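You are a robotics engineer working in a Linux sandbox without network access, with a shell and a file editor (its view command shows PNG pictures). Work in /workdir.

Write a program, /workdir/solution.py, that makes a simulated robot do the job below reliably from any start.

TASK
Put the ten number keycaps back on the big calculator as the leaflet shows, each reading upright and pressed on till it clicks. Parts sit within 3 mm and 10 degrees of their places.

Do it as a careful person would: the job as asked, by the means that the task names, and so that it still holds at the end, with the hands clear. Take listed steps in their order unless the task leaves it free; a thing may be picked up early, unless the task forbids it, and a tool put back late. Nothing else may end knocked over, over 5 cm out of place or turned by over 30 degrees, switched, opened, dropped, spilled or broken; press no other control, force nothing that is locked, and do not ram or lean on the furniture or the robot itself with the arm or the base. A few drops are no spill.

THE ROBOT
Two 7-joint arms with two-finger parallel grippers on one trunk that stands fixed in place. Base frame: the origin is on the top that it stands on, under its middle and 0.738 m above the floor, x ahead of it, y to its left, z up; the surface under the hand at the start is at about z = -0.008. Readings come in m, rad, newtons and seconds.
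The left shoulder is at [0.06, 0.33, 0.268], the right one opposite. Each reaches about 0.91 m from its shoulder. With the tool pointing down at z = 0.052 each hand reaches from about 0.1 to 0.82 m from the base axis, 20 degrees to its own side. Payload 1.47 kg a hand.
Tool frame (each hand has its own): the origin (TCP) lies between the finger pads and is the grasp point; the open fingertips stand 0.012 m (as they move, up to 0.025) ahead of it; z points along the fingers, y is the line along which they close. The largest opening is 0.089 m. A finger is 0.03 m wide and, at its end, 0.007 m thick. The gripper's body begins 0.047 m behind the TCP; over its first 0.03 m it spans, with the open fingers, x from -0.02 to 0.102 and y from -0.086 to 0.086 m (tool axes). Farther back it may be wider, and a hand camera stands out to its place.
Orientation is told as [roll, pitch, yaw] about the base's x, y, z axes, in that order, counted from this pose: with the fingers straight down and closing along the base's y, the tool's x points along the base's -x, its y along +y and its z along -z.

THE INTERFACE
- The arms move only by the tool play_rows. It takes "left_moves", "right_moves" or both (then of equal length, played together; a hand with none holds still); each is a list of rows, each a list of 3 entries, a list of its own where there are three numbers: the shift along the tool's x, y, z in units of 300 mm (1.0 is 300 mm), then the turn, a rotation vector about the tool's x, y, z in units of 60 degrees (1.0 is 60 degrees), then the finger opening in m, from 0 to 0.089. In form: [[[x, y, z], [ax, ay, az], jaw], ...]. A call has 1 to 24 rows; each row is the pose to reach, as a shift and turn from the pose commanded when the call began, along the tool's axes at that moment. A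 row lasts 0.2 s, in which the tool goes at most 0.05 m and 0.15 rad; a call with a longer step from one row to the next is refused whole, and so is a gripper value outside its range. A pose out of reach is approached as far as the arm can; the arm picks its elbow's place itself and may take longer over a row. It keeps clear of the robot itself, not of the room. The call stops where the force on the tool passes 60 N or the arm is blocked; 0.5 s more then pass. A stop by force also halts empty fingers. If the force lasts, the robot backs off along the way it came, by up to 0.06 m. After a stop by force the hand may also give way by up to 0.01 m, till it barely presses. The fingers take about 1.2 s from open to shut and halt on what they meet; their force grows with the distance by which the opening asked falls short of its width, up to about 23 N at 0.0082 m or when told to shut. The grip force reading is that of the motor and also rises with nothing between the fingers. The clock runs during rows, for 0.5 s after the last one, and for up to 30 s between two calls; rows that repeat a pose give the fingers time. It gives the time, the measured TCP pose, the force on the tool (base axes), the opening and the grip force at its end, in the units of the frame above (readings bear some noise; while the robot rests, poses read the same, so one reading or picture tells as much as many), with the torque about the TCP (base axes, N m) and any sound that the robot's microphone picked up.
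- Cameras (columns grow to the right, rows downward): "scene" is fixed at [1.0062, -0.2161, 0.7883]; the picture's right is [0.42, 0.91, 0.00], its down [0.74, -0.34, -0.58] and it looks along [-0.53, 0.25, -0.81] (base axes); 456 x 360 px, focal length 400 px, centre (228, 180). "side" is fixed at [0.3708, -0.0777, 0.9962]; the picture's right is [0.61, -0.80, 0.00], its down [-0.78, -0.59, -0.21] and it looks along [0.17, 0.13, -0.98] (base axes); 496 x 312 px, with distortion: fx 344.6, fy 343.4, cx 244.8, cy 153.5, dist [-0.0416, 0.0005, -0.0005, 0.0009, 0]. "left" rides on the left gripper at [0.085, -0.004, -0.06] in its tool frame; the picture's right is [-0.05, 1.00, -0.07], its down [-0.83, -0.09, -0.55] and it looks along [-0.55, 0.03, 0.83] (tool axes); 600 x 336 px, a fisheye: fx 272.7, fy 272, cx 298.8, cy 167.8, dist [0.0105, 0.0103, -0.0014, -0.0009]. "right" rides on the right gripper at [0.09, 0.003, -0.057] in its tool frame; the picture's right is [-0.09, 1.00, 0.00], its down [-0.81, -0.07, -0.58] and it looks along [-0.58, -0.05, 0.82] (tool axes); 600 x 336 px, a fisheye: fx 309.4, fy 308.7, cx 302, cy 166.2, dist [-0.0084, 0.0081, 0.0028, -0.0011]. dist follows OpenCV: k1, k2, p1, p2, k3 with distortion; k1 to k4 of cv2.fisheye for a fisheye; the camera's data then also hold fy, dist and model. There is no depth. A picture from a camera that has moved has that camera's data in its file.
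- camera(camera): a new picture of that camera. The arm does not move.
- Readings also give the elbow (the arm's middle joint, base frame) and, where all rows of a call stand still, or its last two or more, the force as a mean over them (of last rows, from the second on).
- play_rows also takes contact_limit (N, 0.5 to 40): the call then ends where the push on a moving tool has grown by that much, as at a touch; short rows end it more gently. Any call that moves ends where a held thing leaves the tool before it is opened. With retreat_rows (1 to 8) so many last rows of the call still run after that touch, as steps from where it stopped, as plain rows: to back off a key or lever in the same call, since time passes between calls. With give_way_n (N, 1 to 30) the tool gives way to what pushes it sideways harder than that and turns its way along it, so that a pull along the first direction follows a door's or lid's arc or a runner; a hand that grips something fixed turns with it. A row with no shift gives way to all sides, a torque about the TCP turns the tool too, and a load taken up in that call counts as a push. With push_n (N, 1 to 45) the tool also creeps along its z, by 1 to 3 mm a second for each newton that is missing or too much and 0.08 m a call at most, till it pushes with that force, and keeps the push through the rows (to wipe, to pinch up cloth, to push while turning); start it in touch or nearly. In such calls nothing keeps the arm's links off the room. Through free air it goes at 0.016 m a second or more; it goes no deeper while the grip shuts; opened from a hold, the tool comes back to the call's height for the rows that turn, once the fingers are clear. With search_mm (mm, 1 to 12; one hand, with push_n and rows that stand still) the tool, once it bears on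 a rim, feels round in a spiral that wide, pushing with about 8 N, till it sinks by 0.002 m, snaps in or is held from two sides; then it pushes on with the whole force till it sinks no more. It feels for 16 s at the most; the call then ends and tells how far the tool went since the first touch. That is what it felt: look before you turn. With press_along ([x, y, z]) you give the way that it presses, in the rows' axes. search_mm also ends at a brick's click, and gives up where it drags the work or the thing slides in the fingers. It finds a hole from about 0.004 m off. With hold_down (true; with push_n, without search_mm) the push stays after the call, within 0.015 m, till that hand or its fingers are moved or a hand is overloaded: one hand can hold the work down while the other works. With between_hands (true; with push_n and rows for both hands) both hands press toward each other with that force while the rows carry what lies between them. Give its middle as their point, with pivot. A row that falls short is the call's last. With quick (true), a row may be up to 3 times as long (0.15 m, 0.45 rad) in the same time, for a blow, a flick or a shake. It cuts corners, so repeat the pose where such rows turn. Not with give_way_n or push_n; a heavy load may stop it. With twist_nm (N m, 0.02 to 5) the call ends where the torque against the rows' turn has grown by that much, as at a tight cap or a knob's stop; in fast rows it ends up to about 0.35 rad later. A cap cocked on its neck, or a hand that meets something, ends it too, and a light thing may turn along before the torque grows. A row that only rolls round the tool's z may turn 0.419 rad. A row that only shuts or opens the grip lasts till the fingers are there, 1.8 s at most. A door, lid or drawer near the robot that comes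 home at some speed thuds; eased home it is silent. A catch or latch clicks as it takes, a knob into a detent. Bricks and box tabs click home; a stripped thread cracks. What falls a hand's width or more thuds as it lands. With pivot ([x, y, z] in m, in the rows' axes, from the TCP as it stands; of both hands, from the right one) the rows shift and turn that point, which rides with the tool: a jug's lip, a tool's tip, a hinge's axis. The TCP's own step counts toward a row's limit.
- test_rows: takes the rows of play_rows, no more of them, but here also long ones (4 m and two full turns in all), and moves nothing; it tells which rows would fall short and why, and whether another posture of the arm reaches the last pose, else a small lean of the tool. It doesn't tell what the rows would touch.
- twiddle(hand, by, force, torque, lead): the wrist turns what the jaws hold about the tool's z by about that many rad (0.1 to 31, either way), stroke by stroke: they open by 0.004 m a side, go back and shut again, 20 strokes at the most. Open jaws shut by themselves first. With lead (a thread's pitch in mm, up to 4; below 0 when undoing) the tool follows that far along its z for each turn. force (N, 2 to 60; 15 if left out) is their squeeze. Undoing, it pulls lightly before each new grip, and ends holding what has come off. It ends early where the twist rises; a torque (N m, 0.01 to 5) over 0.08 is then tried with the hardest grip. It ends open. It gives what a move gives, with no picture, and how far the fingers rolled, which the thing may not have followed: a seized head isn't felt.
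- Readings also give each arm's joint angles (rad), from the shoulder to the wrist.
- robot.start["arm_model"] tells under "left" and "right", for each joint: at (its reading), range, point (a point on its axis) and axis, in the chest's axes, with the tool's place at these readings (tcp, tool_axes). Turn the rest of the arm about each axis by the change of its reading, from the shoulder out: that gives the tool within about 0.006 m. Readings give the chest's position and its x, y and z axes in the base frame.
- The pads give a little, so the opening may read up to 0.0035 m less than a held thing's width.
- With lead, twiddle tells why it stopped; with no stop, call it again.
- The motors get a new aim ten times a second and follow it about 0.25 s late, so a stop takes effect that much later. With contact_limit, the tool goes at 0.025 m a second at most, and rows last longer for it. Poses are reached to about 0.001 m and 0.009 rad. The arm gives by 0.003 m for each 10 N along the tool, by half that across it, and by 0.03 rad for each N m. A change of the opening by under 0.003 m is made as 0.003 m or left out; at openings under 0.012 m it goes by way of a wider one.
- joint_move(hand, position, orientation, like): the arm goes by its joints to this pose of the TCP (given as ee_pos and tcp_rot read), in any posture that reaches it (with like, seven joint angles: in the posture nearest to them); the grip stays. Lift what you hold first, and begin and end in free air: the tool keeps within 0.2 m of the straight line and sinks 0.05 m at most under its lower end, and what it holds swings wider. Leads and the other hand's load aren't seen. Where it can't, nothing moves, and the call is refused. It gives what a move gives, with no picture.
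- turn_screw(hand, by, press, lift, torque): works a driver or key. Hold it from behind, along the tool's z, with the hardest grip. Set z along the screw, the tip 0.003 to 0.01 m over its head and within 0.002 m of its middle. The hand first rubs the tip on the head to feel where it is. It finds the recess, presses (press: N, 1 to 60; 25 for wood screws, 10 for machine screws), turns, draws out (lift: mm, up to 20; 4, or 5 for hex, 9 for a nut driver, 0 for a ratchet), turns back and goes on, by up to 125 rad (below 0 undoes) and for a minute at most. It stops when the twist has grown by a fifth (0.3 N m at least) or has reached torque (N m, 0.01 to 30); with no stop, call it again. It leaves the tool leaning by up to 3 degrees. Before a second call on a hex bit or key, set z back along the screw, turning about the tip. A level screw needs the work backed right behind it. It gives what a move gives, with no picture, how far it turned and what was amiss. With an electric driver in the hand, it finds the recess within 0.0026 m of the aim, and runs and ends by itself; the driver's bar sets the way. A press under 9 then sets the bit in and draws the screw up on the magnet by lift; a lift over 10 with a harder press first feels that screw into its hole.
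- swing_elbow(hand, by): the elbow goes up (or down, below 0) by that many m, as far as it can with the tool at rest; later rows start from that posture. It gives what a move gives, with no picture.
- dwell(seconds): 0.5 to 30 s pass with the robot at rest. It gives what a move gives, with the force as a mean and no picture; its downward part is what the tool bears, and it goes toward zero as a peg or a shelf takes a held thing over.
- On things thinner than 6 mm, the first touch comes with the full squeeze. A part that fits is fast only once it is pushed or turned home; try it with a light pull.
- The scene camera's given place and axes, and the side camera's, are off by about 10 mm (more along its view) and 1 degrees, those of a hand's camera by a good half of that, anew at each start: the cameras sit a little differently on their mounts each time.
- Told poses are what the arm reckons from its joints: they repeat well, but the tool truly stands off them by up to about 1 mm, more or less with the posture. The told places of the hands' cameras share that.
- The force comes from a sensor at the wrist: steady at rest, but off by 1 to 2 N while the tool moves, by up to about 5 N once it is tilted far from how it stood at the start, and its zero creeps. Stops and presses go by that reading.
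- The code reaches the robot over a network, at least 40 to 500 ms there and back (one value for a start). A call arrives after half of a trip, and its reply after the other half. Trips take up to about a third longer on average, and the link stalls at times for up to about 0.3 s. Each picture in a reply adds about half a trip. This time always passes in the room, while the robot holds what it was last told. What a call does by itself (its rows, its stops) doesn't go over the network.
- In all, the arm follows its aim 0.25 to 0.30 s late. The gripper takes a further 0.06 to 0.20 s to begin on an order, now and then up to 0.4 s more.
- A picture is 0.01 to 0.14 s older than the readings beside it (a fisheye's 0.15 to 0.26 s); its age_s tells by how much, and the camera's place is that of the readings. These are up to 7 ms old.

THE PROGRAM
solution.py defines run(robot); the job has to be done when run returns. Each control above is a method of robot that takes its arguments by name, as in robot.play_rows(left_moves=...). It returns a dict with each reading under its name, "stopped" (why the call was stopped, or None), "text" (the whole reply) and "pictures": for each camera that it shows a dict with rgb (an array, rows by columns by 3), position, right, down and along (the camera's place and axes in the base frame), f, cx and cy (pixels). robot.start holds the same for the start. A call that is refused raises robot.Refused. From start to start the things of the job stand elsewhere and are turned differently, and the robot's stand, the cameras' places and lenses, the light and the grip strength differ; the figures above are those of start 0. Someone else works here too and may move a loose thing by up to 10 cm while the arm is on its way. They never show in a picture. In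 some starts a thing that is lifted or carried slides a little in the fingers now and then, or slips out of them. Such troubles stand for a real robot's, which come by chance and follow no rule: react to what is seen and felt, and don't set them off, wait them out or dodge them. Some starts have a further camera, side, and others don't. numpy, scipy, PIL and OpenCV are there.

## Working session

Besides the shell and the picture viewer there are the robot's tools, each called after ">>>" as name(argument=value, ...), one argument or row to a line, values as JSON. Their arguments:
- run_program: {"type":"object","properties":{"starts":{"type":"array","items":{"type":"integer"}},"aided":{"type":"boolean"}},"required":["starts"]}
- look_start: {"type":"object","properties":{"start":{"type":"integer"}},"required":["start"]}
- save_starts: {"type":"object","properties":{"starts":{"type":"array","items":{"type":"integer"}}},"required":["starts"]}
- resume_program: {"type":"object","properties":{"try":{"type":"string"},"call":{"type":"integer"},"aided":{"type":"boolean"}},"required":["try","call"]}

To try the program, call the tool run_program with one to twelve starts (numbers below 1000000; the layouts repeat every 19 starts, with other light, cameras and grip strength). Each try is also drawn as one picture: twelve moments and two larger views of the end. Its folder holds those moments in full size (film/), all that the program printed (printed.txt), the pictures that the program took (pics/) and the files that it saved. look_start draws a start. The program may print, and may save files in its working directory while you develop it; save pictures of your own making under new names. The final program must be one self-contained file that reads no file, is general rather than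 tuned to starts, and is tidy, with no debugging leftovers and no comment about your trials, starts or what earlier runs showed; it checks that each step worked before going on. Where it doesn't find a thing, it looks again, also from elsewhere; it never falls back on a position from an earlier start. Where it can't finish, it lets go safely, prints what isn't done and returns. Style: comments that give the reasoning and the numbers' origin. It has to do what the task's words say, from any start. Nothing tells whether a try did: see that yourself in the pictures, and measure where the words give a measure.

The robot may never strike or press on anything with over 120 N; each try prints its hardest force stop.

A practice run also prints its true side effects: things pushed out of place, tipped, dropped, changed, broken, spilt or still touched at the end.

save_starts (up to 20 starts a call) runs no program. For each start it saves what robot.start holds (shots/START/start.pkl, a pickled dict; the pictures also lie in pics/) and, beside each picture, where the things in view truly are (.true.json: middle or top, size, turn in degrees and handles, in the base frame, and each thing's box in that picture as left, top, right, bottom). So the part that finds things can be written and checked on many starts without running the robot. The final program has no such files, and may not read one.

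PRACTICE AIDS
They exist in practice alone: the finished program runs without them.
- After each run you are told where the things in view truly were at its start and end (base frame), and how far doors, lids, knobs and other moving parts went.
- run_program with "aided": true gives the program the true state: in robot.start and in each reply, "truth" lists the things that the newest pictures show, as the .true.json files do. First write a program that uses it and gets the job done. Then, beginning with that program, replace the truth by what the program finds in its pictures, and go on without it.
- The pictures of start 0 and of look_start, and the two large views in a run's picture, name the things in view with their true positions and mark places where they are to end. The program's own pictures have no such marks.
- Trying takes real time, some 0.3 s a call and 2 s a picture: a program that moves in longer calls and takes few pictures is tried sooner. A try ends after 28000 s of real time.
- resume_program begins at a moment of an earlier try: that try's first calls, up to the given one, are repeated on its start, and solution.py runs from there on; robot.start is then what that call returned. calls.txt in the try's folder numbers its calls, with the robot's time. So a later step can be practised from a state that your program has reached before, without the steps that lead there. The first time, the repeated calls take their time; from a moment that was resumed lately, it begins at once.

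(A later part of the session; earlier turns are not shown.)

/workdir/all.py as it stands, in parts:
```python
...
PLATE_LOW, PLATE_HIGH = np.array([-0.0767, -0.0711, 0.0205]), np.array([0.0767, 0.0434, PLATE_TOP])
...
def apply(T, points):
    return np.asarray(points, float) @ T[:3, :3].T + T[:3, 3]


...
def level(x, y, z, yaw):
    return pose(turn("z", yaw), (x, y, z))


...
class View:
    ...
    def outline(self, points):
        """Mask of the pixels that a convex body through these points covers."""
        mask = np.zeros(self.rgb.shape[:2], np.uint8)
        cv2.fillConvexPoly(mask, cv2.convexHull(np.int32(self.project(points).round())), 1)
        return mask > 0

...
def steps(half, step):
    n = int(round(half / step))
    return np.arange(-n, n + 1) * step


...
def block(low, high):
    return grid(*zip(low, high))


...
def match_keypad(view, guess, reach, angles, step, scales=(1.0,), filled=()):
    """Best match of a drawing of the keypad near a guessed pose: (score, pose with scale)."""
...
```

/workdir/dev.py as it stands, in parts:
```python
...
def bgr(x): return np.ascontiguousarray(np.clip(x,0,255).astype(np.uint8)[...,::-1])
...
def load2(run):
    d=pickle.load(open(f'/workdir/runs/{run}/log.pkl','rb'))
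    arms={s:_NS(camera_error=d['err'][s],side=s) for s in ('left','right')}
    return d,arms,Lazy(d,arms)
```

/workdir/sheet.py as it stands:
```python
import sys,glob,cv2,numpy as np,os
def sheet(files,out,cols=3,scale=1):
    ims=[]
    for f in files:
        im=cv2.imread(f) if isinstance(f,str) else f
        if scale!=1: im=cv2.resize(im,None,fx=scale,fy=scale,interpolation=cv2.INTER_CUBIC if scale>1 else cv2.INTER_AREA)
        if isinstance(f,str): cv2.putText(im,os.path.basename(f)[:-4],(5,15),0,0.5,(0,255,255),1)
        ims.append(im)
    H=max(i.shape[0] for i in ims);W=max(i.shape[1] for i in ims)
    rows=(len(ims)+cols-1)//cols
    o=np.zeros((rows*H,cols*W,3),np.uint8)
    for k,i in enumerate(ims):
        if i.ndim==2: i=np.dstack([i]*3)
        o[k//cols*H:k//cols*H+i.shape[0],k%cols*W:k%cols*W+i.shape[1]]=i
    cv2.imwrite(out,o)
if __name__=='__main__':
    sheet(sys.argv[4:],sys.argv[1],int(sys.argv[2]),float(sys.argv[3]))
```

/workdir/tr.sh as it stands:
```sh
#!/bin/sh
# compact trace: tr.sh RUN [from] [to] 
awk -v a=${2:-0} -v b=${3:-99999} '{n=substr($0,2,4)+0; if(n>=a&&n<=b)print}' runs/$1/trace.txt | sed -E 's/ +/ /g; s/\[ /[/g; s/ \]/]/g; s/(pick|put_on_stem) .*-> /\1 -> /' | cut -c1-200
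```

>>> resume_program(
  try="031_start1000",
  call=72,
)

```text
start 1000: the program crashed; ended at 130 s after 0 calls; force stops 0; side effects: none; picture: runs/034_start1000/film.png
truly, at the start (base frame, m): big desk calculator middle [0.295, 0.085, 0.024], turned -117.0 degrees; number keycap middle [0.282, 0.276, 0.014], turned 54.0 degrees; number keycap middle [0.416, 0.353, 0.006], turned 27.0 degrees; number keycap middle [0.392, 0.228, 0.006], turned 70.0 degrees; number keycap middle [0.456, 0.227, 0.006], turned -153.0 degrees; number keycap middle [0.466, 0.343, 0.006], turned 80.0 degrees; number keycap middle [0.131, -0.015, 0.006], turned 80.0 degrees; number keycap middle [0.078, -0.113, 0.006], turned -146.0 degrees; number keycap middle [0.248, -0.093, 0.006], turned -27.0 degrees; number keycap middle [0.191, -0.211, 0.006], turned -78.0 degrees; number keycap middle [0.076, -0.162, 0.006], turned 57.0 degrees; calculator leaflet middle [0.513, -0.03, 0.128], turned -120.0 degrees; blue keycap tray middle [0.44, 0.292, 0.002], turned -134.0 degrees; brown keycap tray middle [0.146, -0.109, 0.002], turned -122.0 degrees
truly, at the end (base frame, m): big desk calculator middle [0.202, 0.118, 0.024], turned -118.0 degrees; number keycap middle [0.282, 0.276, 0.014], turned 54.0 degrees; number keycap middle [0.416, 0.353, 0.006], turned 27.0 degrees; number keycap middle [0.392, 0.228, 0.006], turned 70.0 degrees; number keycap middle [0.456, 0.227, 0.006], turned -153.0 degrees; number keycap middle [0.466, 0.343, 0.006], turned 80.0 degrees; number keycap middle [0.131, -0.015, 0.006], turned 80.0 degrees; number keycap middle [0.078, -0.113, 0.006], turned -146.0 degrees; number keycap middle [0.248, -0.093, 0.006],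 turned -27.0 degrees; number keycap middle [0.191, -0.211, 0.006], turned -78.0 degrees; number keycap middle [0.076, -0.162, 0.006], turned 57.0 degrees; calculator leaflet middle [0.513, -0.03, 0.128], turned -120.0 degrees; brown keycap tray middle [0.146, -0.109, 0.002], turned -122.0 degrees
 ~~~~~~~~~~~~~~^^^^^^^^^^^^^^^
  File "<frozen runpy>", line 294, in run_path
  File "<frozen runpy>", line 98, in _run_module_code
  File "<frozen runpy>", line 88, in _run_code
  File "solution.py", line 1912, in <module>
    _MODEL = {"left": {"at": [-1.19154, -0.21764, 0.92171, 2.10644, 0.18832, 1.17304, 2.78677], "range": [[-3.05433, 3.05433], [-2.02458, 2.05949], [-3.05433, 3.05433], [-0.05236, 3.15905], [-3.05433, 3.05433], [-1.65806, 3.10669], [-3.05433, 3.05433]], "point": [[0.06, 0.33, 0.0], [0.06, 0.33, 0.0], [0.0366, 0.2712, 0.2861], [0.0869, 0.2845, 0.293], [0.4158, 0.3909, 0.231], [0.4158, 0.3909, 0.231], [0.4872, 0.4172, 0.1341]], "axis": [[0.0, 0.0, -1.0], [-0.9289, 0.3703, 0.0], [0.08, 0.2006, -0.9764], [-0.2735, 0.9463, 0.1721], [-0.8651, -0.3203, 0.3861], [-0.3475, 0.9377, -0.0007], [-0.0015, 0.0002, 1.0]], "slides": [false, false, false, false, false, false, false], "tcp": [0.4874, 0.4172, -0.0157], "tool_axes": [[-1.0, 0.0001, -0.0015], [0.0001, 1.0, -0.0002], [0.0015, -0.0002, -1.0]]}, "right": {"at": [0.81838, -0.26424, -0.15341, 2.07624, -0.04049, 1.32628, -2.45899], "range": [[-3.05433, 3.05433], [-2.02458, 2.05949], [-3.05433, 3.05433], [-0.05236, 3.15905], [-3.05433, 3.05433], [-1.65806, 3.10669], [-3.05433, 3.05433]], "point": [[0.06, -0.33, 0.0], [0.06, -0.33, 0.0], [0.0077, -0.3858, 0.2829], [0.0478, -0.3548, 0.2964], [0.3228, -0.1365, 0.2888], [0.3228, -0.1365, 0.2888], [0.3819, -0.0886, 0.1918]], "axis": [[0.0, 0.0, 1.0], [-0.73, 0.6834, 0.0], [-0.1784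, -0.1906, 0.9653], [-0.6206, 0.7831, 0.0399], [0.7545, 0.6102, -0.2417], [-0.6288, 0.7776, 0.0006], [0.0, 0.0008, -1.0]], "slides": [false, false, false, false, false, false, false], "tcp": [0.3819, -0.0885, 0.042], "tool_axes": [[-1.0, 0.0027, 0.0], [0.0027, 1.0, 0.0008], [0.0, 0.0008, -1.0]]}}
                                                                                                                                                                                                                                                                                                                                                                                                                                                                                                                                                                                                                                                 ^^^^^
NameError: name 'false' is not defined. Did you mean: 'False'?
```

>>> resume_program(
  try="031_start6011",
  call=5,
)

```text
start 6011: the program crashed; ended at 15 s after 0 calls; force stops 0; side effects: none; picture: runs/035_start6011/film.png
truly, at the start (base frame, m): big desk calculator middle [0.345, -0.032, 0.024], turned -88.0 degrees; number keycap middle [0.276, 0.199, 0.004], turned 96.0 degrees; number keycap middle [0.309, 0.286, 0.004], turned -28.0 degrees; number keycap middle [0.317, 0.233, 0.004], turned -122.0 degrees; number keycap middle [0.414, 0.241, 0.004], turned -83.0 degrees; number keycap middle [0.346, 0.366, 0.004], turned -27.0 degrees; number keycap middle [0.28, -0.186, 0.004], turned -40.0 degrees; number keycap middle [0.252, -0.268, 0.01], turned 133.0 degrees; number keycap middle [0.345, -0.159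, 0.004], turned 177.0 degrees; number keycap middle [0.357, -0.291, 0.004], turned 108.0 degrees; number keycap middle [0.311, -0.331, 0.004], turned 161.0 degrees; calculator leaflet middle [0.591, -0.102, 0.126], turned -80.0 degrees; brown keycap tray middle [0.352, -0.264, -0.001], turned -85.0 degrees; blue keycap tray middle [0.369, 0.261, -0.001], turned -107.0 degrees
truly, at the end (base frame, m): big desk calculator middle [0.345, -0.032, 0.024], turned -88.0 degrees; number keycap middle [0.276, 0.199, 0.004], turned 96.0 degrees; number keycap middle [0.309, 0.286, 0.004], turned -28.0 degrees; number keycap middle [0.317, 0.233, 0.004], turned -122.0 degrees; number keycap middle [0.414, 0.241, 0.004], turned -83.0 degrees; number keycap middle [0.346, 0.366, 0.004], turned -27.0 degrees; number keycap middle [0.28, -0.186, 0.004], turned -40.0 degrees; number keycap middle [0.252, -0.268, 0.01], turned 133.0 degrees; number keycap middle [0.345, -0.159, 0.004], turned 177.0 degrees; number keycap middle [0.357, -0.291, 0.004], turned 108.0 degrees; number keycap middle [0.311, -0.331, 0.004], turned 161.0 degrees; calculator leaflet middle [0.591, -0.102, 0.126], turned -80.0 degrees; brown keycap tray middle [0.352, -0.264, -0.001], turned -85.0 degrees
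 ~~~~~~~~~~~~~~^^^^^^^^^^^^^^^
  File "<frozen runpy>", line 294, in run_path
  File "<frozen runpy>", line 98, in _run_module_code
  File "<frozen runpy>", line 88, in _run_code
  File "solution.py", line 1912, in <module>
    _MODEL = {"left": {"at": [-1.19154, -0.21764, 0.92171, 2.10644, 0.18832, 1.17304, 2.78677], "range": [[-3.05433, 3.05433], [-2.02458, 2.05949], [-3.05433, 3.05433], [-0.05236, 3.15905], [-3.05433, 3.05433], [-1.65806, 3.10669], [-3.05433, 3.05433]], "point": [[0.06, 0.33, 0.0], [0.06, 0.33, 0.0], [0.0366, 0.2712, 0.2861], [0.0869, 0.2845, 0.293], [0.4158, 0.3909, 0.231], [0.4158, 0.3909, 0.231], [0.4872, 0.4172, 0.1341]], "axis": [[0.0, 0.0, -1.0], [-0.9289, 0.3703, 0.0], [0.08, 0.2006, -0.9764], [-0.2735, 0.9463, 0.1721], [-0.8651, -0.3203, 0.3861], [-0.3475, 0.9377, -0.0007], [-0.0015, 0.0002, 1.0]], "slides": [false, false, false, false, false, false, false], "tcp": [0.4874, 0.4172, -0.0157], "tool_axes": [[-1.0, 0.0001, -0.0015], [0.0001, 1.0, -0.0002], [0.0015, -0.0002, -1.0]]}, "right": {"at": [0.81838, -0.26424, -0.15341, 2.07624, -0.04049, 1.32628, -2.45899], "range": [[-3.05433, 3.05433], [-2.02458, 2.05949], [-3.05433, 3.05433], [-0.05236, 3.15905], [-3.05433, 3.05433], [-1.65806, 3.10669], [-3.05433, 3.05433]], "point": [[0.06, -0.33, 0.0], [0.06, -0.33, 0.0], [0.0077, -0.3858, 0.2829], [0.0478, -0.3548, 0.2964], [0.3228, -0.1365, 0.2888], [0.3228, -0.1365, 0.2888], [0.3819, -0.0886, 0.1918]], "axis": [[0.0, 0.0, 1.0], [-0.73, 0.6834, 0.0], [-0.1784, -0.1906, 0.9653], [-0.6206, 0.7831, 0.0399], [0.7545, 0.6102, -0.2417], [-0.6288, 0.7776, 0.0006], [0.0, 0.0008, -1.0]], "slides": [false, false, false, false, false, false, false], "tcp": [0.3819, -0.0885, 0.042], "tool_axes": [[-1.0, 0.0027, 0.0], [0.0027, 1.0, 0.0008], [0.0, 0.0008, -1.0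]]}}
                                                                                                                                                                                                                                                                                                                                                                                                                                                                                                                                                                                                                                                 ^^^^^
NameError: name 'false' is not defined. Did you mean: 'False'?
```

```bash
cd /workdir && sed -i '/^_MODEL/s/false/False/g' src/z_log.py && ./build.sh 2>&1 | cut -c1-200
```

```text
1984 solution.py
```

>>> resume_program(
  try="031_start1000",
  call=72,
)

```text
start 1000: the program ran to its end; ended at 3275 s after 1712 calls; force stops 0; side effects: none; picture: runs/036_start1000/film.png
truly, at the start (base frame, m): big desk calculator middle [0.295, 0.085, 0.024], turned -117.0 degrees; number keycap middle [0.282, 0.276, 0.014], turned 54.0 degrees; number keycap middle [0.416, 0.353, 0.006], turned 27.0 degrees; number keycap middle [0.392, 0.228, 0.006], turned 70.0 degrees; number keycap middle [0.456, 0.227, 0.006], turned -153.0 degrees; number keycap middle [0.466, 0.343, 0.006], turned 80.0 degrees; number keycap middle [0.131, -0.015, 0.006], turned 80.0 degrees; number keycap middle [0.078, -0.113, 0.006], turned -146.0 degrees; number keycap middle [0.248, -0.093, 0.006], turned -27.0 degrees; number keycap middle [0.191, -0.211, 0.006], turned -78.0 degrees; number keycap middle [0.076, -0.162, 0.006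], turned 57.0 degrees; calculator leaflet middle [0.513, -0.03, 0.128], turned -120.0 degrees; blue keycap tray middle [0.44, 0.292, 0.002], turned -134.0 degrees; brown keycap tray middle [0.146, -0.109, 0.002], turned -122.0 degrees
truly, at the end (base frame, m): big desk calculator middle [0.201, 0.119, 0.024], turned -117.0 degrees; number keycap middle [0.192, 0.155, 0.023], turned -117.0 degrees; number keycap middle [0.191, 0.092, 0.023], turned -117.0 degrees; number keycap middle [0.168, 0.168, 0.023], turned -117.0 degrees; number keycap middle [0.166, 0.104, 0.023], turned -117.0 degrees; number keycap middle [0.143, 0.18, 0.023], turned -116.0 degrees; number keycap middle [0.217, 0.143, 0.023], turned -118.0 degrees; number keycap middle [0.155, 0.142, 0.023], turned -117.0 degrees; number keycap middle [0.179, 0.13, 0.023], turned -117.0 degrees; number keycap middle [0.204, 0.117, 0.023], turned -118.0 degrees; number keycap middle [0.142, 0.117, 0.023], turned -118.0 degrees
Stopped: the calculator was not found.
Not done: these keycaps are not on: 9 8 7 6 5 4 3 2 1 0
filled [] real 2839 pics 225 fails {'refused': 82, 'reach': 237, 'descend': 30, 'transfer': 56, 'find_leaflet': 15, 'map_again': 3, 'track_keypad': 2, 'identify': 13, 'inspect_spot': 11} laid 4
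```

>>> resume_program(
  try="031_start6011",
  call=5,
)

```text
start 6011: the program ran to its end; ended at 968 s after 629 calls; force stops 0; side effects: none; picture: runs/037_start6011/film.png
truly, at the start (base frame, m): big desk calculator middle [0.345, -0.032, 0.024], turned -88.0 degrees; number keycap middle [0.276, 0.199, 0.004], turned 96.0 degrees; number keycap middle [0.309, 0.286, 0.004], turned -28.0 degrees; number keycap middle [0.317, 0.233, 0.004], turned -122.0 degrees; number keycap middle [0.414, 0.241, 0.004], turned -83.0 degrees; number keycap middle [0.346, 0.366, 0.004], turned -27.0 degrees; number keycap middle [0.28, -0.186, 0.004], turned -40.0 degrees; number keycap middle [0.252, -0.268, 0.01], turned 133.0 degrees; number keycap middle [0.345, -0.159, 0.004], turned 177.0 degrees; number keycap middle [0.357, -0.291, 0.004], turned 108.0 degrees; number keycap middle [0.311, -0.331, 0.004], turned 161.0 degrees; calculator leaflet middle [0.591, -0.102, 0.126], turned -80.0 degrees; brown keycap tray middle [0.352, -0.264, -0.001], turned -85.0 degrees; blue keycap tray middle [0.369, 0.261, -0.001], turned -107.0 degrees
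truly, at the end (base frame, m): big desk calculator middle [0.281, 0.013, 0.024], turned -88.0 degrees; number keycap middle [0.254, 0.042, 0.022], turned -88.0 degrees; number keycap middle [0.285, -0.017, 0.022], turned -88.0 degrees; number keycap middle [0.225, 0.041, 0.022], turned -89.0 degrees; number keycap middle [0.256, -0.018, 0.022], turned -88.0 degrees; number keycap middle [0.196, 0.04, 0.022], turned -88.0 degrees; number keycap middle [0.284, 0.043, 0.022], turned -89.0 degrees; number keycap middle [0.226, 0.011, 0.022], turned -88.0 degrees; number keycap middle [0.255, 0.012, 0.022], turned -88.0 degrees; number keycap middle [0.284, 0.013, 0.022], turned -88.0 degrees; number keycap middle [0.227, -0.019, 0.022], turned -87.0 degrees
All ten keycaps are on.
filled [9, 8, 7, 6, 5, 4, 3, 2, 1, 0] real 870 pics 97 fails {} laid 1
```

```bash
cd /workdir && sh tr.sh 036_start1000 | grep -E "\] fit |check_keys|map_again" | cut -c1-100; sh tr.sh 036_start1000 | awk '/fit 1 ->/{f=1} f' | grep -vE "set_jaw|take_stock|inspect_spot|move_cap|sits_on|find_held|find_face|\] T\[" | head -90 | cut -c1-175
```

```text
[232 580s v 45] fit 9 -> True 
[304 708s v 54] fit 8 -> True 
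[376 842s v 63] fit 7 -> True 
[412 900s v 67] fit 6 -> True 
[452 975s v 71] fit 5 -> True 
[487 1035s v 75] fit 4 -> True 
[558 1160s v 84] fit 3 -> True 
[598 1248s v 88] fit 2 -> True 
[635 1310s v 92] fit 1 -> True 
[708 1440s v101] fit 0 -> True 
[981 1759s v108] map_again -> None 
[1012 1817s v117] map_again -> None 
[1083 1943s v134] map_again -> None 
[1117 2001s v141] check_keys -> None 
[635 1310s v 92] fit 1 -> True 
[635 1310s v 92] choose_plan -> Plan(10.1 left [2, 0] stem=False open34 in-tool[0. -0. 21.] goal[406. 212. 28.] lean0 q7 1.4>1.4) 
[637 1318s v 92] transfer -> True right T[220. -680. 380.]y31.0[-1.1 -0.3 -0. 1.9 -0. 1.5 -1.7]
[639 1326s v 92] transfer -> True left T[466.1 344.1 70.]y79.7[-0.2 0.1 0.2 2.5 -0. 0.6 1.4]
[641 1327s v 93] look left -> view T[466.1 344.2 69.8]y79.5 F[-0.9 0. 0.1] w34.0
[649 1340s v 93] pick -> True 
[651 1341s v 94] look left -> view T[467. 344.9 30.1]y80.0 F[-0.6 0.5 -0.2] w19.2
[652 1342s v 94] lift left [-0.9 0. 0.1] -> True T[466.6 344.8 35.8]y80.0 F[-0.6 0.3 -0.6] w19.2
[653 1345s v 94] carry -> True T[405.6 212.5 34.7]y59.8 F[-0.2 0.6 -0.1] w19.2
[655 1348s v 94] touch left [-0. -0. -0.008] -> True T[406.8 212.2 30.1]y59.9 F[-0.9 0.3 0.4] w19.2
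[658 1353s v 94] let_go left 0.0340 -> None 
[660 1356s v 94] transfer -> True left T[383.6 196.9 316.2]y30.0[0.7 -0.7 0. 2.5 -0.6 1.2 1.4]
[662 1357s v 95] look left -> view T[383.5 197.1 315.6]y29.8 F[-1.2 -1.1 -0.9] w33.6
[664 1363s v 95] transfer -> True left T[374.7 191.1 70.9]y30.0[0.5 -0.1 0.1 2.8 -1.2 0.5 2.2]
[666 1364s v 96] look left -> view T[374.7 190.9 70.9]y30.3 F[-1.2 -0.6 -0.6] w33.6
[669 1373s v 96] transfer -> True left T[402.3 209.8 81.5]y-90.0[0.4 -0.1 -0. 2.6 -0. 0.6 -1.2]
[671 1374s v 97] look left -> view T[401.7 209.9 81.8]y-89.8 F[-1. 0.3 0.] w33.6
[671 1374s v 97] identify [0.405 0.211 0.012] view -> Cap(0 0.96 sup0.62 m0.83 at[406.2 210.8 8.5] tilt0 yaw59) 
[671 1374s v 97] choose_plan -> Plan(9.5 right [2] stem=True open34 in-tool[0. -0. 22.6] goal[146. 180. 47.] lean0 q7 -0.0>-2.6) 
[673 1380s v 97] transfer -> True left T[220. 680. 380.]y-31.0[-1.1 -0.3 -0. 1.9 -0. 1.5 -1.7]
[676 1390s v 97] transfer -> True right T[406.2 210.8 71.1]y59.3[1. 0.8 0. 1.4 -0. 1. -0.]
[678 1391s v 98] look right -> view T[406.5 210.3 71.]y59.2 F[0. -0.1 0.1] w34.0
[680 1397s v 98] touch right [0. 0. -0.024] -> True T[407.7 211.1 24.6]y60.3 F[-0.3 -0.4 0.9] w34.0
[687 1408s v 98] pick -> True 
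[689 1409s v 99] look right -> view T[406. 211.4 29.6]y60.3 F[0. -0.3 0.3] w19.2
[690 1410s v 99] lift right [0. -0.1 0.1] -> True T[406.2 211. 34.7]y60.3 F[0. -0.1 0.] w19.2
[692 1419s v 99] carry -> True T[145.8 180.4 67.2]y-117.6 F[-0.1 -0.1 0.3] w19.2
[694 1420s v100] look right -> view T[145.8 180.4 67.2]y-117.6 F[-0.1 -0.1 0.2] w19.2
[694 1420s v100] track_keypad view -> True T[181.2 129.2 -2.9]y-117.5 share 0.88
[696 1424s v100] touch right [-0. -0. -0.009] 6 -> False T[145.5 179.7 48.9]y-117.6 F[0.6 -0.4 -0.1] w19.2
[698 1425s v100] REACH right hand o row 3 (row 3: the arm would meet the other arm; short by 0.003 m and 0.0 rad)
[699 1428s v100] let_go right 0.0217 -> None 
[699 1428s v100] put_on_stem -> True 
[701 1430s v101] look right -> view T[144.9 179.6 70.6]y-117.6 F[-0.2 -0.1 0.] w33.6
[701 1430s v101] track_keypad view -> True T[181.4 129.1 -2.9]y-117.6 share 0.79
[701 1430s v101] shows_on_stem view 0 -> True 
[704 1435s v101] touch right [-0. -0. -0.013] -> True T[145.7 180.2 55.1]y-117.6 F[0. -0.2 0.6] w0.0
[704 1435s v101] touch_place right 0 0.0342 -> 0.0003 
[706 1437s v101] HEARD snap
[708 1440s v101] press right 0 -> True 
[708 1440s v101] fit 0 -> True 
[709 1440s v101] REACH right hand o row 1 (row 1: the arm would meet the other arm; short by 0.032 m and 0.0 rad)
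[710 1441s v101] REACH right hand o row 1 (row 1: the arm would meet the other arm; short by 0.035 m and 0.0 rad)
[711 1442s v101] REACH right hand o row 1 (row 1: the arm would meet the other arm; short by 0.037 m and 0.0 rad)
[712 1443s v101] REACH right hand o row 1 (row 1: the arm would meet the other arm; short by 0.039 m and 0.0 rad)
[713 1444s v101] REACH right hand o row 1 (row 1: the arm would meet the other arm; short by 0.038 m and 0.0 rad)
[714 1445s v101] REACH right hand o row 1 (row 1: the arm would meet the other arm; short by 0.03 m and 0.0 rad)
[715 1446s v101] REACH right hand o row 1 (row 1: the arm would meet the other arm; short by 0.032 m and 0.0 rad)
[716 1447s v101] REACH right hand o row 1 (row 1: the arm would meet the other arm; short by 0.035 m and 0.0 rad)
[717 1448s v101] REACH right hand o row 1 (row 1: the arm would meet the other arm; short by 0.037 m and 0.0 rad)
[718 1449s v101] REACH right hand o row 1 (row 1: the arm would meet the other arm; short by 0.039 m and 0.0 rad)
[719 1450s v101] REACH right hand o row 1 (row 1: the arm would meet the other arm; short by 0.038 m and 0.0 rad)
[720 1451s v101] REACH right hand o row 1 (row 1: the arm would meet the other arm; short by 0.03 m and 0.0 rad)
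[721 1452s v101] REACH right hand o row 1 (row 1: the arm would meet the other arm; short by 0.032 m and 0.0 rad)
[722 1453s v101] REACH right hand o row 1 (row 1: the arm would meet the other arm; short by 0.035 m and 0.0 rad)
[723 1454s v101] REACH right hand o row 1 (row 1: the arm would meet the other arm; short by 0.037 m and 0.0 rad)
[724 1455s v101] REACH right hand o row 1 (row 1: the arm would meet the other arm; short by 0.039 m and 0.0 rad)
[725 1456s v101] REACH right hand o row 1 (row 1: the arm would meet the other arm; short by 0.038 m and 0.0 rad)
[725 1457s v101] transfer -> False right T[200.1 58.5 117.7]y90.0[0.7 0.5 0.8 2. -0.5 0.8 -2.5]
[726 1457s v101] REACH right hand o row 1 (row 1: the arm would meet the other arm; short by 0.039 m and 0.0 rad)
[727 1458s v101] REACH right hand o row 1 (row 1: the arm would meet the other arm; short by 0.038 m and 0.0 rad)
[728 1459s v101] REACH right hand o row 1 (row 1: the arm would meet the other arm; short by 0.039 m and 0.0 rad)
[729 1460s v101] REACH right hand o row 1 (row 1: the arm would meet the other arm; short by 0.038 m and 0.0 rad)
[730 1461s v101] REACH right hand o row 1 (row 1: the arm would meet the other arm; short by 0.03 m and 0.0 rad)
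[731 1462s v101] REACH right hand o row 1 (row 1: the arm would meet the other arm; short by 0.032 m and 0.0 rad)
[732 1463s v101] REACH right hand o row 1 (row 1: the arm would meet the other arm; short by 0.035 m and 0.0 rad)
[733 1464s v101] REACH right hand o row 1 (row 1: the arm would meet the other arm; short by 0.037 m and 0.0 rad)
[734 1465s v101] REACH right hand o row 1 (row 1: the arm would meet the other arm; short by 0.039 m and 0.0 rad)
[735 1466s v101] REACH right hand o row 1 (row 1: the arm would meet the other arm; short by 0.038 m and 0.0 rad)
[735 1467s v101] transfer -> False right T[220. -680. 380.]y31.0[0.7 0.5 0.8 2. -0.5 0.8 -2.5]
[736 1467s v101] REACH right hand o row 1 (row 1: the arm would meet the other arm; short by 0.039 m and 0.0 rad)
[737 1468s v101] REACH right hand o row 1 (row 1: the arm would meet the other arm; short by 0.038 m and 0.0 rad)
[738 1469s v101] REACH right hand o row 1 (row 1: the arm would meet the other arm; short by 0.039 m and 0.0 rad)
[739 1470s v101] REACH right hand o row 1 (row 1: the arm would meet the other arm; short by 0.038 m and 0.0 rad)
[740 1471s v101] REACH right hand o row 1 (row 1: the arm would meet the other arm; short by 0.03 m and 0.0 rad)
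[741 1472s v101] REACH right hand o row 1 (row 1: the arm would meet the other arm; short by 0.032 m and 0.0 rad)
[742 1472s v101] REACH right hand o row 1 (row 1: the arm would meet the other arm; short by 0.035 m and 0.0 rad)
[743 1474s v101] REACH right hand o row 1 (row 1: the arm would meet the other arm; short by 0.037 m and 0.0 rad)
[744 1474s v101] REACH right hand o row 1 (row 1: the arm would meet the other arm; short by 0.039 m and 0.0 rad)
[745 1475s v101] REACH right hand o row 1 (row 1: the arm would meet the other arm; short by 0.038 m and 0.0 rad)
[745 1476s v101] transfer -> False right T[220. -680. 380.]y-151.4[0.7 0.5 0.8 2. -0.5 0.8 -2.5]
[746 1476s v101] REACH right hand o row 1 (row 1: the arm would meet the other arm; short by 0.039 m and 0.0 rad)
[747 1478s v101] REACH right hand o row 1 (row 1: the arm would meet the other arm; short by 0.038 m and 0.0 rad)
[748 1478s v101] REACH right hand o row 1 (row 1: the arm would meet the other arm; short by 0.039 m and 0.0 rad)
[749 1480s v101] REACH right hand o row 1 (row 1: the arm would meet the other arm; short by 0.038 m and 0.0 rad)
[750 1480s v101] REACH right hand o row 1 (row 1: the arm would meet the other arm; short by 0.03 m and 0.0 rad)
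[751 1482s v101] REACH right hand o row 1 (row 1: the arm would meet the other arm; short by 0.032 m and 0.0 rad)
[752 1482s v101] REACH right hand o row 1 (row 1: the arm would meet the other arm; short by 0.035 m and 0.0 rad)
[753 1483s v101] REACH right hand o row 1 (row 1: the arm would meet the other arm; short by 0.037 m and 0.0 rad)
[754 1484s v101] REACH right hand o row 1 (row 1: the arm would meet the other arm; short by 0.039 m and 0.0 rad)
```

View /workdir/runs/036_start1000/film.png

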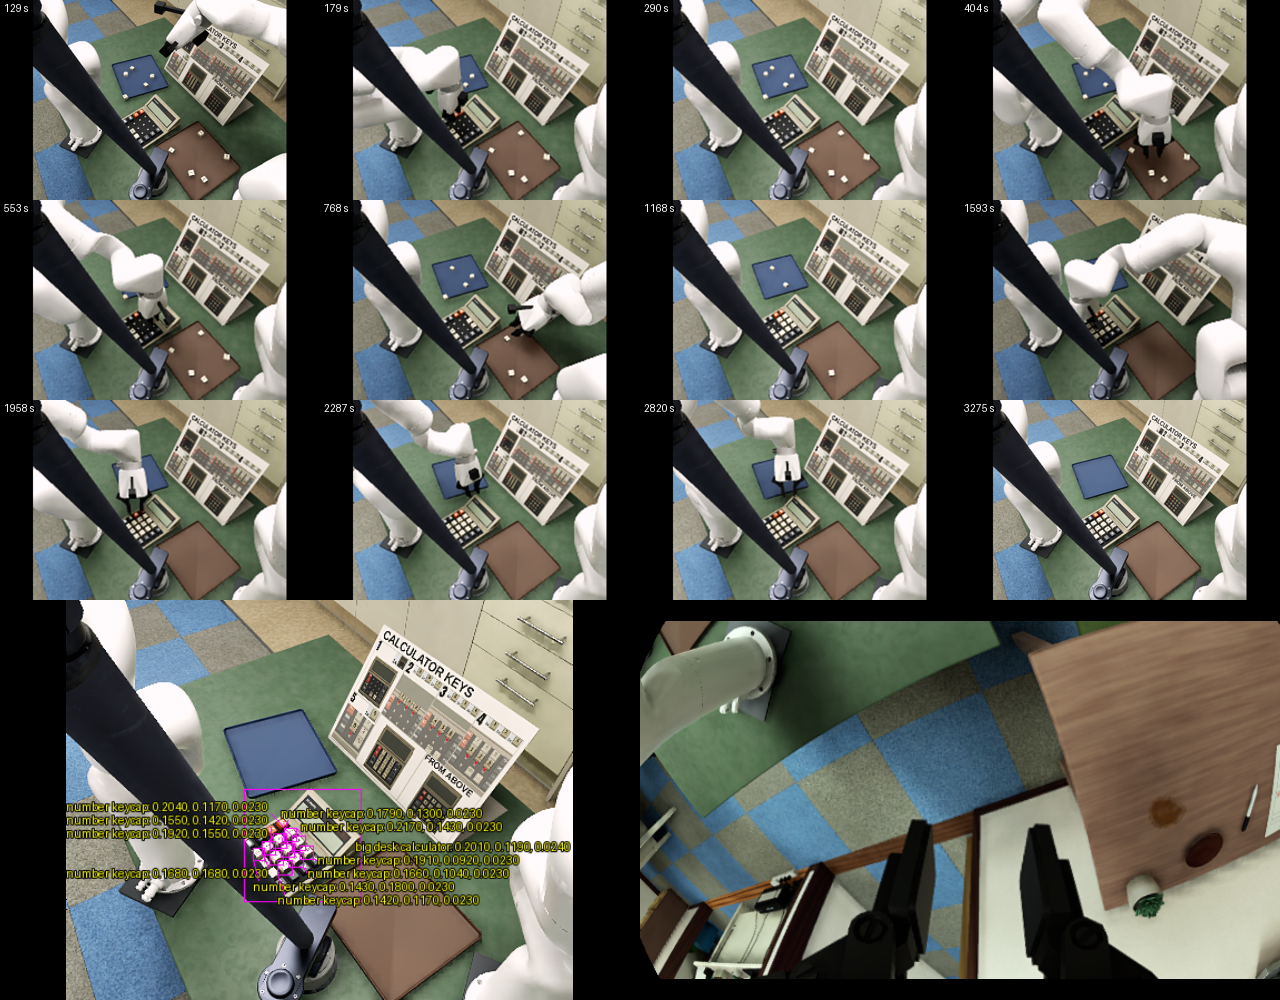

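```bash
cd /workdir && sh tr.sh 036_start1000 755 1180 | grep -vE "REACH|REFUSED|DESCENT|set_jaw|take_stock|inspect_spot|move_cap|sits_on|find_held|find_face|\] T\[|look |find_leaflet" | awk '{k=$4 $5 $6 $7; if(k!=p) print; p=k}' | head -70 | cut -c1-150
```

```text
[755 1486s v101] transfer -> False right T[220. -600. 380.]y31.0[0.7 0.5 0.8 2. -0.5 0.8 -2.5]
[768 1504s v101] transfer -> False left T[222.2 111.6 113.6]y-150.0[-1.1 -0.1 -0.1 1.5 -0. 1.7 -1.7]
[769 1506s v101] transfer -> True left T[220. 680. 380.]y-31.0[-1.1 -0.3 -0. 1.9 -0. 1.5 -1.7]
[787 1524s v101] transfer -> False right T[225.1 98.9 117.7]y180.0[0.7 0.5 0.8 2. -0.5 0.8 -2.5]
[830 1571s v101] transfer -> False left T[207.4 122.4 153.5]y-120.0[-1.1 -0.1 -0.1 1.5 -0. 1.7 -1.7]
[831 1572s v101] transfer -> True left T[220. 680. 380.]y-31.0[-1.1 -0.3 -0. 1.9 -0. 1.5 -1.7]
[849 1590s v101] transfer -> False right T[223.9 82.2 157.6]y150.0[0.7 0.5 0.8 2. -0.5 0.8 -2.5]
[892 1637s v101] transfer -> False left T[203.7 101. 119.4]y-150.0[-1.1 -0.1 -0.1 1.5 -0. 1.7 -1.7]
[893 1639s v101] transfer -> True left T[220. 680. 380.]y-31.0[-1.1 -0.3 -0. 1.9 -0. 1.5 -1.7]
[911 1656s v101] transfer -> False right T[204.4 85.9 122.6]y120.0[0.7 0.5 0.8 2. -0.5 0.8 -2.5]
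[954 1703s v101] transfer -> False left T[187.6 77.1 119.4]y60.0[-1.1 -0.1 -0.1 1.5 -0. 1.7 -1.7]
[960 1716s v101] transfer -> True right T[220. -680. 380.]y31.0[-1.1 -0.3 -0. 1.9 -0. 1.5 -1.7]
[961 1719s v101] transfer -> True left T[193.2 152.6 356.2]y-120.0[0.4 -1. -0.1 2.5 0.5 1.7 -1.7]
[963 1720s v102] find_keypad ([0.181 0.129 -0.003]) -> view 
[963 1720s v102] track_keypad view -> True T[157.2 140.5 -3.2]y62.3 share 0.68
[964 1724s v102] transfer -> True left T[37.2 190. 425.9]y120.0[2.2 -0.8 -0.5 2.1 0.1 2.2 -2.2]
[978 1751s v107] locate_leaflet () -> None 
[979 1758s v107] transfer -> True left T[125.2 138.2 196.]y-0.0[1.9 -1. -0. 2.9 -0.6 1.4 2.]
[981 1759s v108] track_keypad view -> True T[156. 141. -3.2]y62.3 share 0.62
[981 1759s v108] map_again -> None 
[983 1767s v108] transfer -> True left T[161.4 174.2 113.3]y-150.0[0.5 -0.6 -0. 3. 0.5 1.2 -2.4]
[985 1768s v109] track_keypad view -> True T[156.9 141. -3.2]y62.3 share 0.58
[985 1768s v109] shows_on_stem view 9 -> False 
[985 1768s v109] shows_on_stem view 8 -> False 
[985 1768s v109] shows_on_stem view 7 -> False 
[985 1768s v109] shows_on_stem view 6 -> False 
[985 1768s v109] shows_on_stem view 5 -> False 
[985 1768s v109] shows_on_stem view 4 -> False 
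[985 1768s v109] shows_on_stem view 3 -> False 
[985 1768s v109] shows_on_stem view 2 -> False 
[985 1768s v109] shows_on_stem view 1 -> False 
[985 1768s v109] shows_on_stem view 0 -> False 
[988 1772s v109] transfer -> True left T[149.1 149. 113.3]y-150.0[0.6 -0.6 0. 3. 0.6 1.2 -2.4]
[990 1774s v110] track_keypad view -> False T[156.9 141. -3.2]y62.3 share 0.54
[992 1777s v110] transfer -> True left T[168.8 164.6 355.9]y-120.0[0.4 -1.1 -0.1 2.5 0.5 1.8 -1.7]
[994 1778s v111] find_keypad ([0.157 0.141 -0.003]) -> view 
[994 1778s v111] track_keypad view -> True T[157.2 140.9 -3.2]y62.4 share 0.62
[995 1782s v111] transfer -> True left T[37.2 190.4 425.9]y120.0[2.2 -0.8 -0.5 2. 0.1 2.2 -2.2]
[1009 1810s v116] locate_leaflet () -> None 
[1010 1816s v116] transfer -> True left T[125.2 138.6 196.]y-0.0[1.9 -1. 0. 2.9 -0.5 1.4 2.]
[1012 1817s v117] track_keypad view -> True T[155.9 140.9 -3.2]y62.3 share 0.63
[1012 1817s v117] map_again -> None 
[1014 1820s v117] transfer -> True left T[157.9 156.3 119.1]y30.0[1.4 -0.8 -0. 3. -0.4 1.1 2.1]
[1016 1822s v118] track_keypad view -> True T[156.4 141. -3.2]y62.3 share 0.71
[1016 1822s v118] shows_on_stem view 9 -> False 
[1016 1822s v118] shows_on_stem view 8 -> False 
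[1016 1822s v118] shows_on_stem view 7 -> False 
[1016 1822s v118] shows_on_stem view 6 -> False 
[1016 1822s v118] shows_on_stem view 5 -> False 
[1016 1822s v118] shows_on_stem view 4 -> False 
[1016 1822s v118] shows_on_stem view 3 -> False 
[1016 1822s v118] shows_on_stem view 2 -> False 
[1016 1822s v118] shows_on_stem view 1 -> False 
[1016 1822s v118] shows_on_stem view 0 -> False 
[1019 1830s v118] transfer -> True left T[167.6 150.8 119.1]y-150.0[0.7 -0.8 -0. 3. 0.4 1. -2.1]
[1021 1831s v119] track_keypad view -> True T[156.6 141.3 -3.2]y62.2 share 0.57
[1021 1831s v119] shows_on_stem view 9 -> False 
[1021 1831s v119] shows_on_stem view 8 -> False 
[1021 1831s v119] shows_on_stem view 7 -> False 
[1021 1831s v119] shows_on_stem view 6 -> False 
[1021 1831s v119] shows_on_stem view 5 -> False 
[1021 1831s v119] shows_on_stem view 4 -> False 
[1021 1831s v119] shows_on_stem view 3 -> False 
[1021 1831s v119] shows_on_stem view 2 -> False 
[1021 1831s v119] shows_on_stem view 1 -> False 
[1021 1831s v119] shows_on_stem view 0 -> False 
[1024 1836s v119] transfer -> True left T[173.1 136.5 113.3]y-150.0[0.6 -0.5 -0. 2.9 0.6 1.1 -2.4]
[1026 1837s v120] track_keypad view -> True T[157. 141. -3.2]y62.3 share 0.65
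[1026 1837s v120] shows_on_stem view 9 -> False 
[1026 1837s v120] shows_on_stem view 8 -> False 
```

```bash
cd /workdir && cat > t39.py <<'EOF'
from dev import *
def both(v,K,filled):
    out=[]
    for flip in (0,1):
        G=K@level(0,-0.0277,0,np.pi) if flip else K
        _,T=match_keypad(v,G,0.03,steps(0.1,0.1),0.004,filled=filled); s0=_
        s,T=match_keypad(v,T,0.015,steps(0.06,0.02),0.003,1+steps(0.09,0.03),filled); out+=[s0,s]
    return np.array(out)
if __name__=='__main__':
    d,arms,vs=load2('036_start1000'); K=d['log'][100]['keypad']
    for k in (101,110): print(k,both(vs[k],K,list(range(10))))
    cv2.imwrite('v/a.png',bgr(vs[101].rgb))
    R=[]
    for f in sorted(glob.glob('runs/03[0123]_*/log.pkl')+glob.glob('runs/02[45]_*/log.pkl')):
        run=f.split('/')[1]; d,arms,vs=load2(run)
        for a in arms.values(): a.camera_error=np.zeros(6)
        r=both(vs[0],d['log'][1]['keypad'],[]); R.append((r[0]-r[2],run,r))
    for r in sorted(R,key=lambda r:r[0])[:6]: print(r[1:])
    print(len(R),np.median([r[2] for r in R],0))
EOF
python3 t39.py
```

```text
101 [0.774 0.83  0.72  0.779]
110 [0.751 0.806 0.711 0.77 ]Traceback (most recent call last):
  File "/workdir/t39.py", line 17, in <module>
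    r=both(vs[0],d['log'][1]['keypad'],[]); R.append((r[0]-r[2],run,r))
  File "/workdir/t39.py", line 6, in both
    _,T=match_keypad(v,G,0.03,steps(0.1,0.1),0.004,filled=filled); s0=_
        ~~~~~~~~~~~~^^^^^^^^^^^^^^^^^^^^^^^^^^^^^^^^^^^^^^^^^^^^^
  File "/workdir/all.py", line 647, in match_keypad
    T = scaled(guess @ level(0, 0, 0, angle), scale)
               ~~~~~~^~~~~~~~~~~~~~~~~~~~~~~
ValueError: matmul: Input operand 0 does not have enough dimensions (has 0, gufunc core with signature (n?,k),(k,m?)->(n?,m?) requires 1)
```

View /workdir/v/a.png

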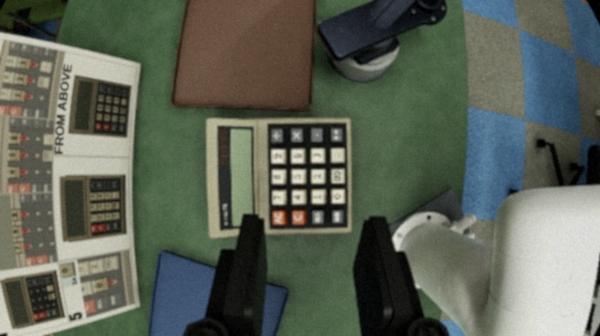

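```bash
cd /workdir && sed -i "s/r=both(vs\[0\],d\['log'\]\[1\]\['keypad'\],\[\])/k=[i for i,p in enumerate(d['log']) if p['keypad'] is not None][0]; r=both(vs[k-1],d['log'][k]['keypad'],[])/" t39.py && python3 t39.py
```

```text
101 [0.774 0.83  0.72  0.779]
110 [0.751 0.806 0.711 0.77 ]
('025_start57', array([0.413, 0.746, 0.316, 0.369], dtype=float32))
('031_start3002', array([0.381, 0.791, 0.267, 0.368], dtype=float32))
('030_start76', array([0.427, 0.633, 0.31 , 0.347], dtype=float32))
('032_start22007', array([0.391, 0.778, 0.273, 0.367], dtype=float32))
('033_start36114', array([0.454, 0.794, 0.319, 0.575], dtype=float32))
('032_start21006', array([0.477, 0.76 , 0.34 , 0.525], dtype=float32))
64 [0.731 0.802 0.515 0.57 ]
```

```bash
cd /workdir && cat > t40.py <<'EOF'
from dev import *
ims=[]
for run in ['025_start57','031_start3002','030_start76','032_start22007','033_start36114','032_start21006']:
    d,arms,vs=load2(run)
    for a in arms.values(): a.camera_error=np.zeros(6)
    k=[i for i,p in enumerate(d['log']) if p['keypad'] is not None][0]; v=vs[k-1]; K=d['log'][k]['keypad']; F=d['log'][12]['keypad']
    for sc in ((1.0,),(0.95,1,1.05)):
        t=time.time(); s,T=match_keypad(v,level(*K[:3,3],0),0.25,steps(np.pi,0.1),0.004,sc); dt=time.time()-t
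        s2,T2=match_keypad(v,T,0.015,steps(0.06,0.02),0.003,1+steps(0.09,0.03))
        w=copy.copy(v); w.valid=v.valid*~v.outline(apply(F,block(PLATE_LOW,PLATE_HIGH)))
        sf,_=match_keypad(w,level(*K[:3,3],0),0.25,steps(np.pi,0.1),0.004,sc)
        print(run,k,len(sc),f'coarse {s:.2f} false {sf:.2f} fine {s2:.2f} scale {np.linalg.norm(T2[:3,0]):.3f} true scale {d["desk"]["scale"]:.3f} table {F[2,3]:.4f} t {dt:.1f}')
    ims.append(bgr(v.rgb))
cv2.imwrite('v/a.png',np.vstack([np.hstack(ims[:3]),np.hstack(ims[3:])]))
EOF
python3 t40.py
```

```text
Traceback (most recent call last):
  File "/workdir/t40.py", line 10, in <module>
    w=copy.copy(v); w.valid=v.valid*~v.outline(apply(F,block(PLATE_LOW,PLATE_HIGH)))
                                               ~~~~~^^^^^^^^^^^^^^^^^^^^^^^^^^^^^^^
  File "/workdir/all.py", line 80, in apply
    return np.asarray(points, float) @ T[:3, :3].T + T[:3, 3]
                                       ~^^^^^^^^
TypeError: 'NoneType' object is not subscriptable
```

```bash
cd /workdir && sed -i "s/F=d\['log'\]\[12\]\['keypad'\]/F=K/" t40.py && python3 t40.py; sh tr.sh 025_start57 0 60 | grep -E "find_keypad|calibrate " | cut -c1-150;  sh tr.sh 031_start3002 0 40 | grep -E "find_keypad|calibrate " | cut -c1-150
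```

```text
025_start57 14 1 coarse 0.39 false 0.27 fine 0.75 scale 0.940 true scale 0.947 table -0.0050 t 0.4
025_start57 14 3 coarse 0.70 false 0.29 fine 0.74 scale 0.950 true scale 0.947 table -0.0050 t 1.1
031_start3002 3 1 coarse 0.37 false 0.27 fine 0.38 scale 1.000 true scale 0.944 table -0.0050 t 0.4
031_start3002 3 3 coarse 0.72 false 0.28 fine 0.78 scale 0.921 true scale 0.944 table -0.0050 t 1.1
030_start76 8 1 coarse 0.42 false 0.31 fine 0.62 scale 0.940 true scale 0.946 table -0.0050 t 0.3
030_start76 8 3 coarse 0.61 false 0.36 fine 0.64 scale 0.921 true scale 0.946 table -0.0050 t 1.0
032_start22007 1 1 coarse 0.39 false 0.31 fine 0.38 scale 1.000 true scale 0.964 table -0.0050 t 0.3
032_start22007 1 3 coarse 0.74 false 0.31 fine 0.78 scale 0.950 true scale 0.964 table -0.0050 t 1.0
033_start36114 1 1 coarse 0.44 false 0.36 fine 0.77 scale 1.060 true scale 1.050 table -0.0050 t 0.4
033_start36114 1 3 coarse 0.79 false 0.57 fine 0.81 scale 1.050 true scale 1.050 table -0.0050 t 1.1
032_start21006 1 1 coarse 0.47 false 0.38 fine 0.76 scale 1.060 true scale 1.024 table -0.0050 t 0.3
032_start21006 1 3 coarse 0.74 false 0.45 fine 0.79 scale 1.050 true scale 1.024 table -0.0050 t 1.0
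[46 60s v 14] find_keypad ([0.505 0.089 -0.005],[0.503 0.096 -0.005],[0.507 0.09 -0.005],[0.5 0.092 -0.005]) -> view 
[12 22s v 3] find_keypad ([0.503 0.097 -0.005],[0.504 0.098 -0.005],[0.504 0.083 -0.005],[0.537 0.108 -0.005]) -> view 
[39 64s v 10] calibrate -> (T[502.3 90.1 -8.1]y19.0,0.9430,0.9199) 
```

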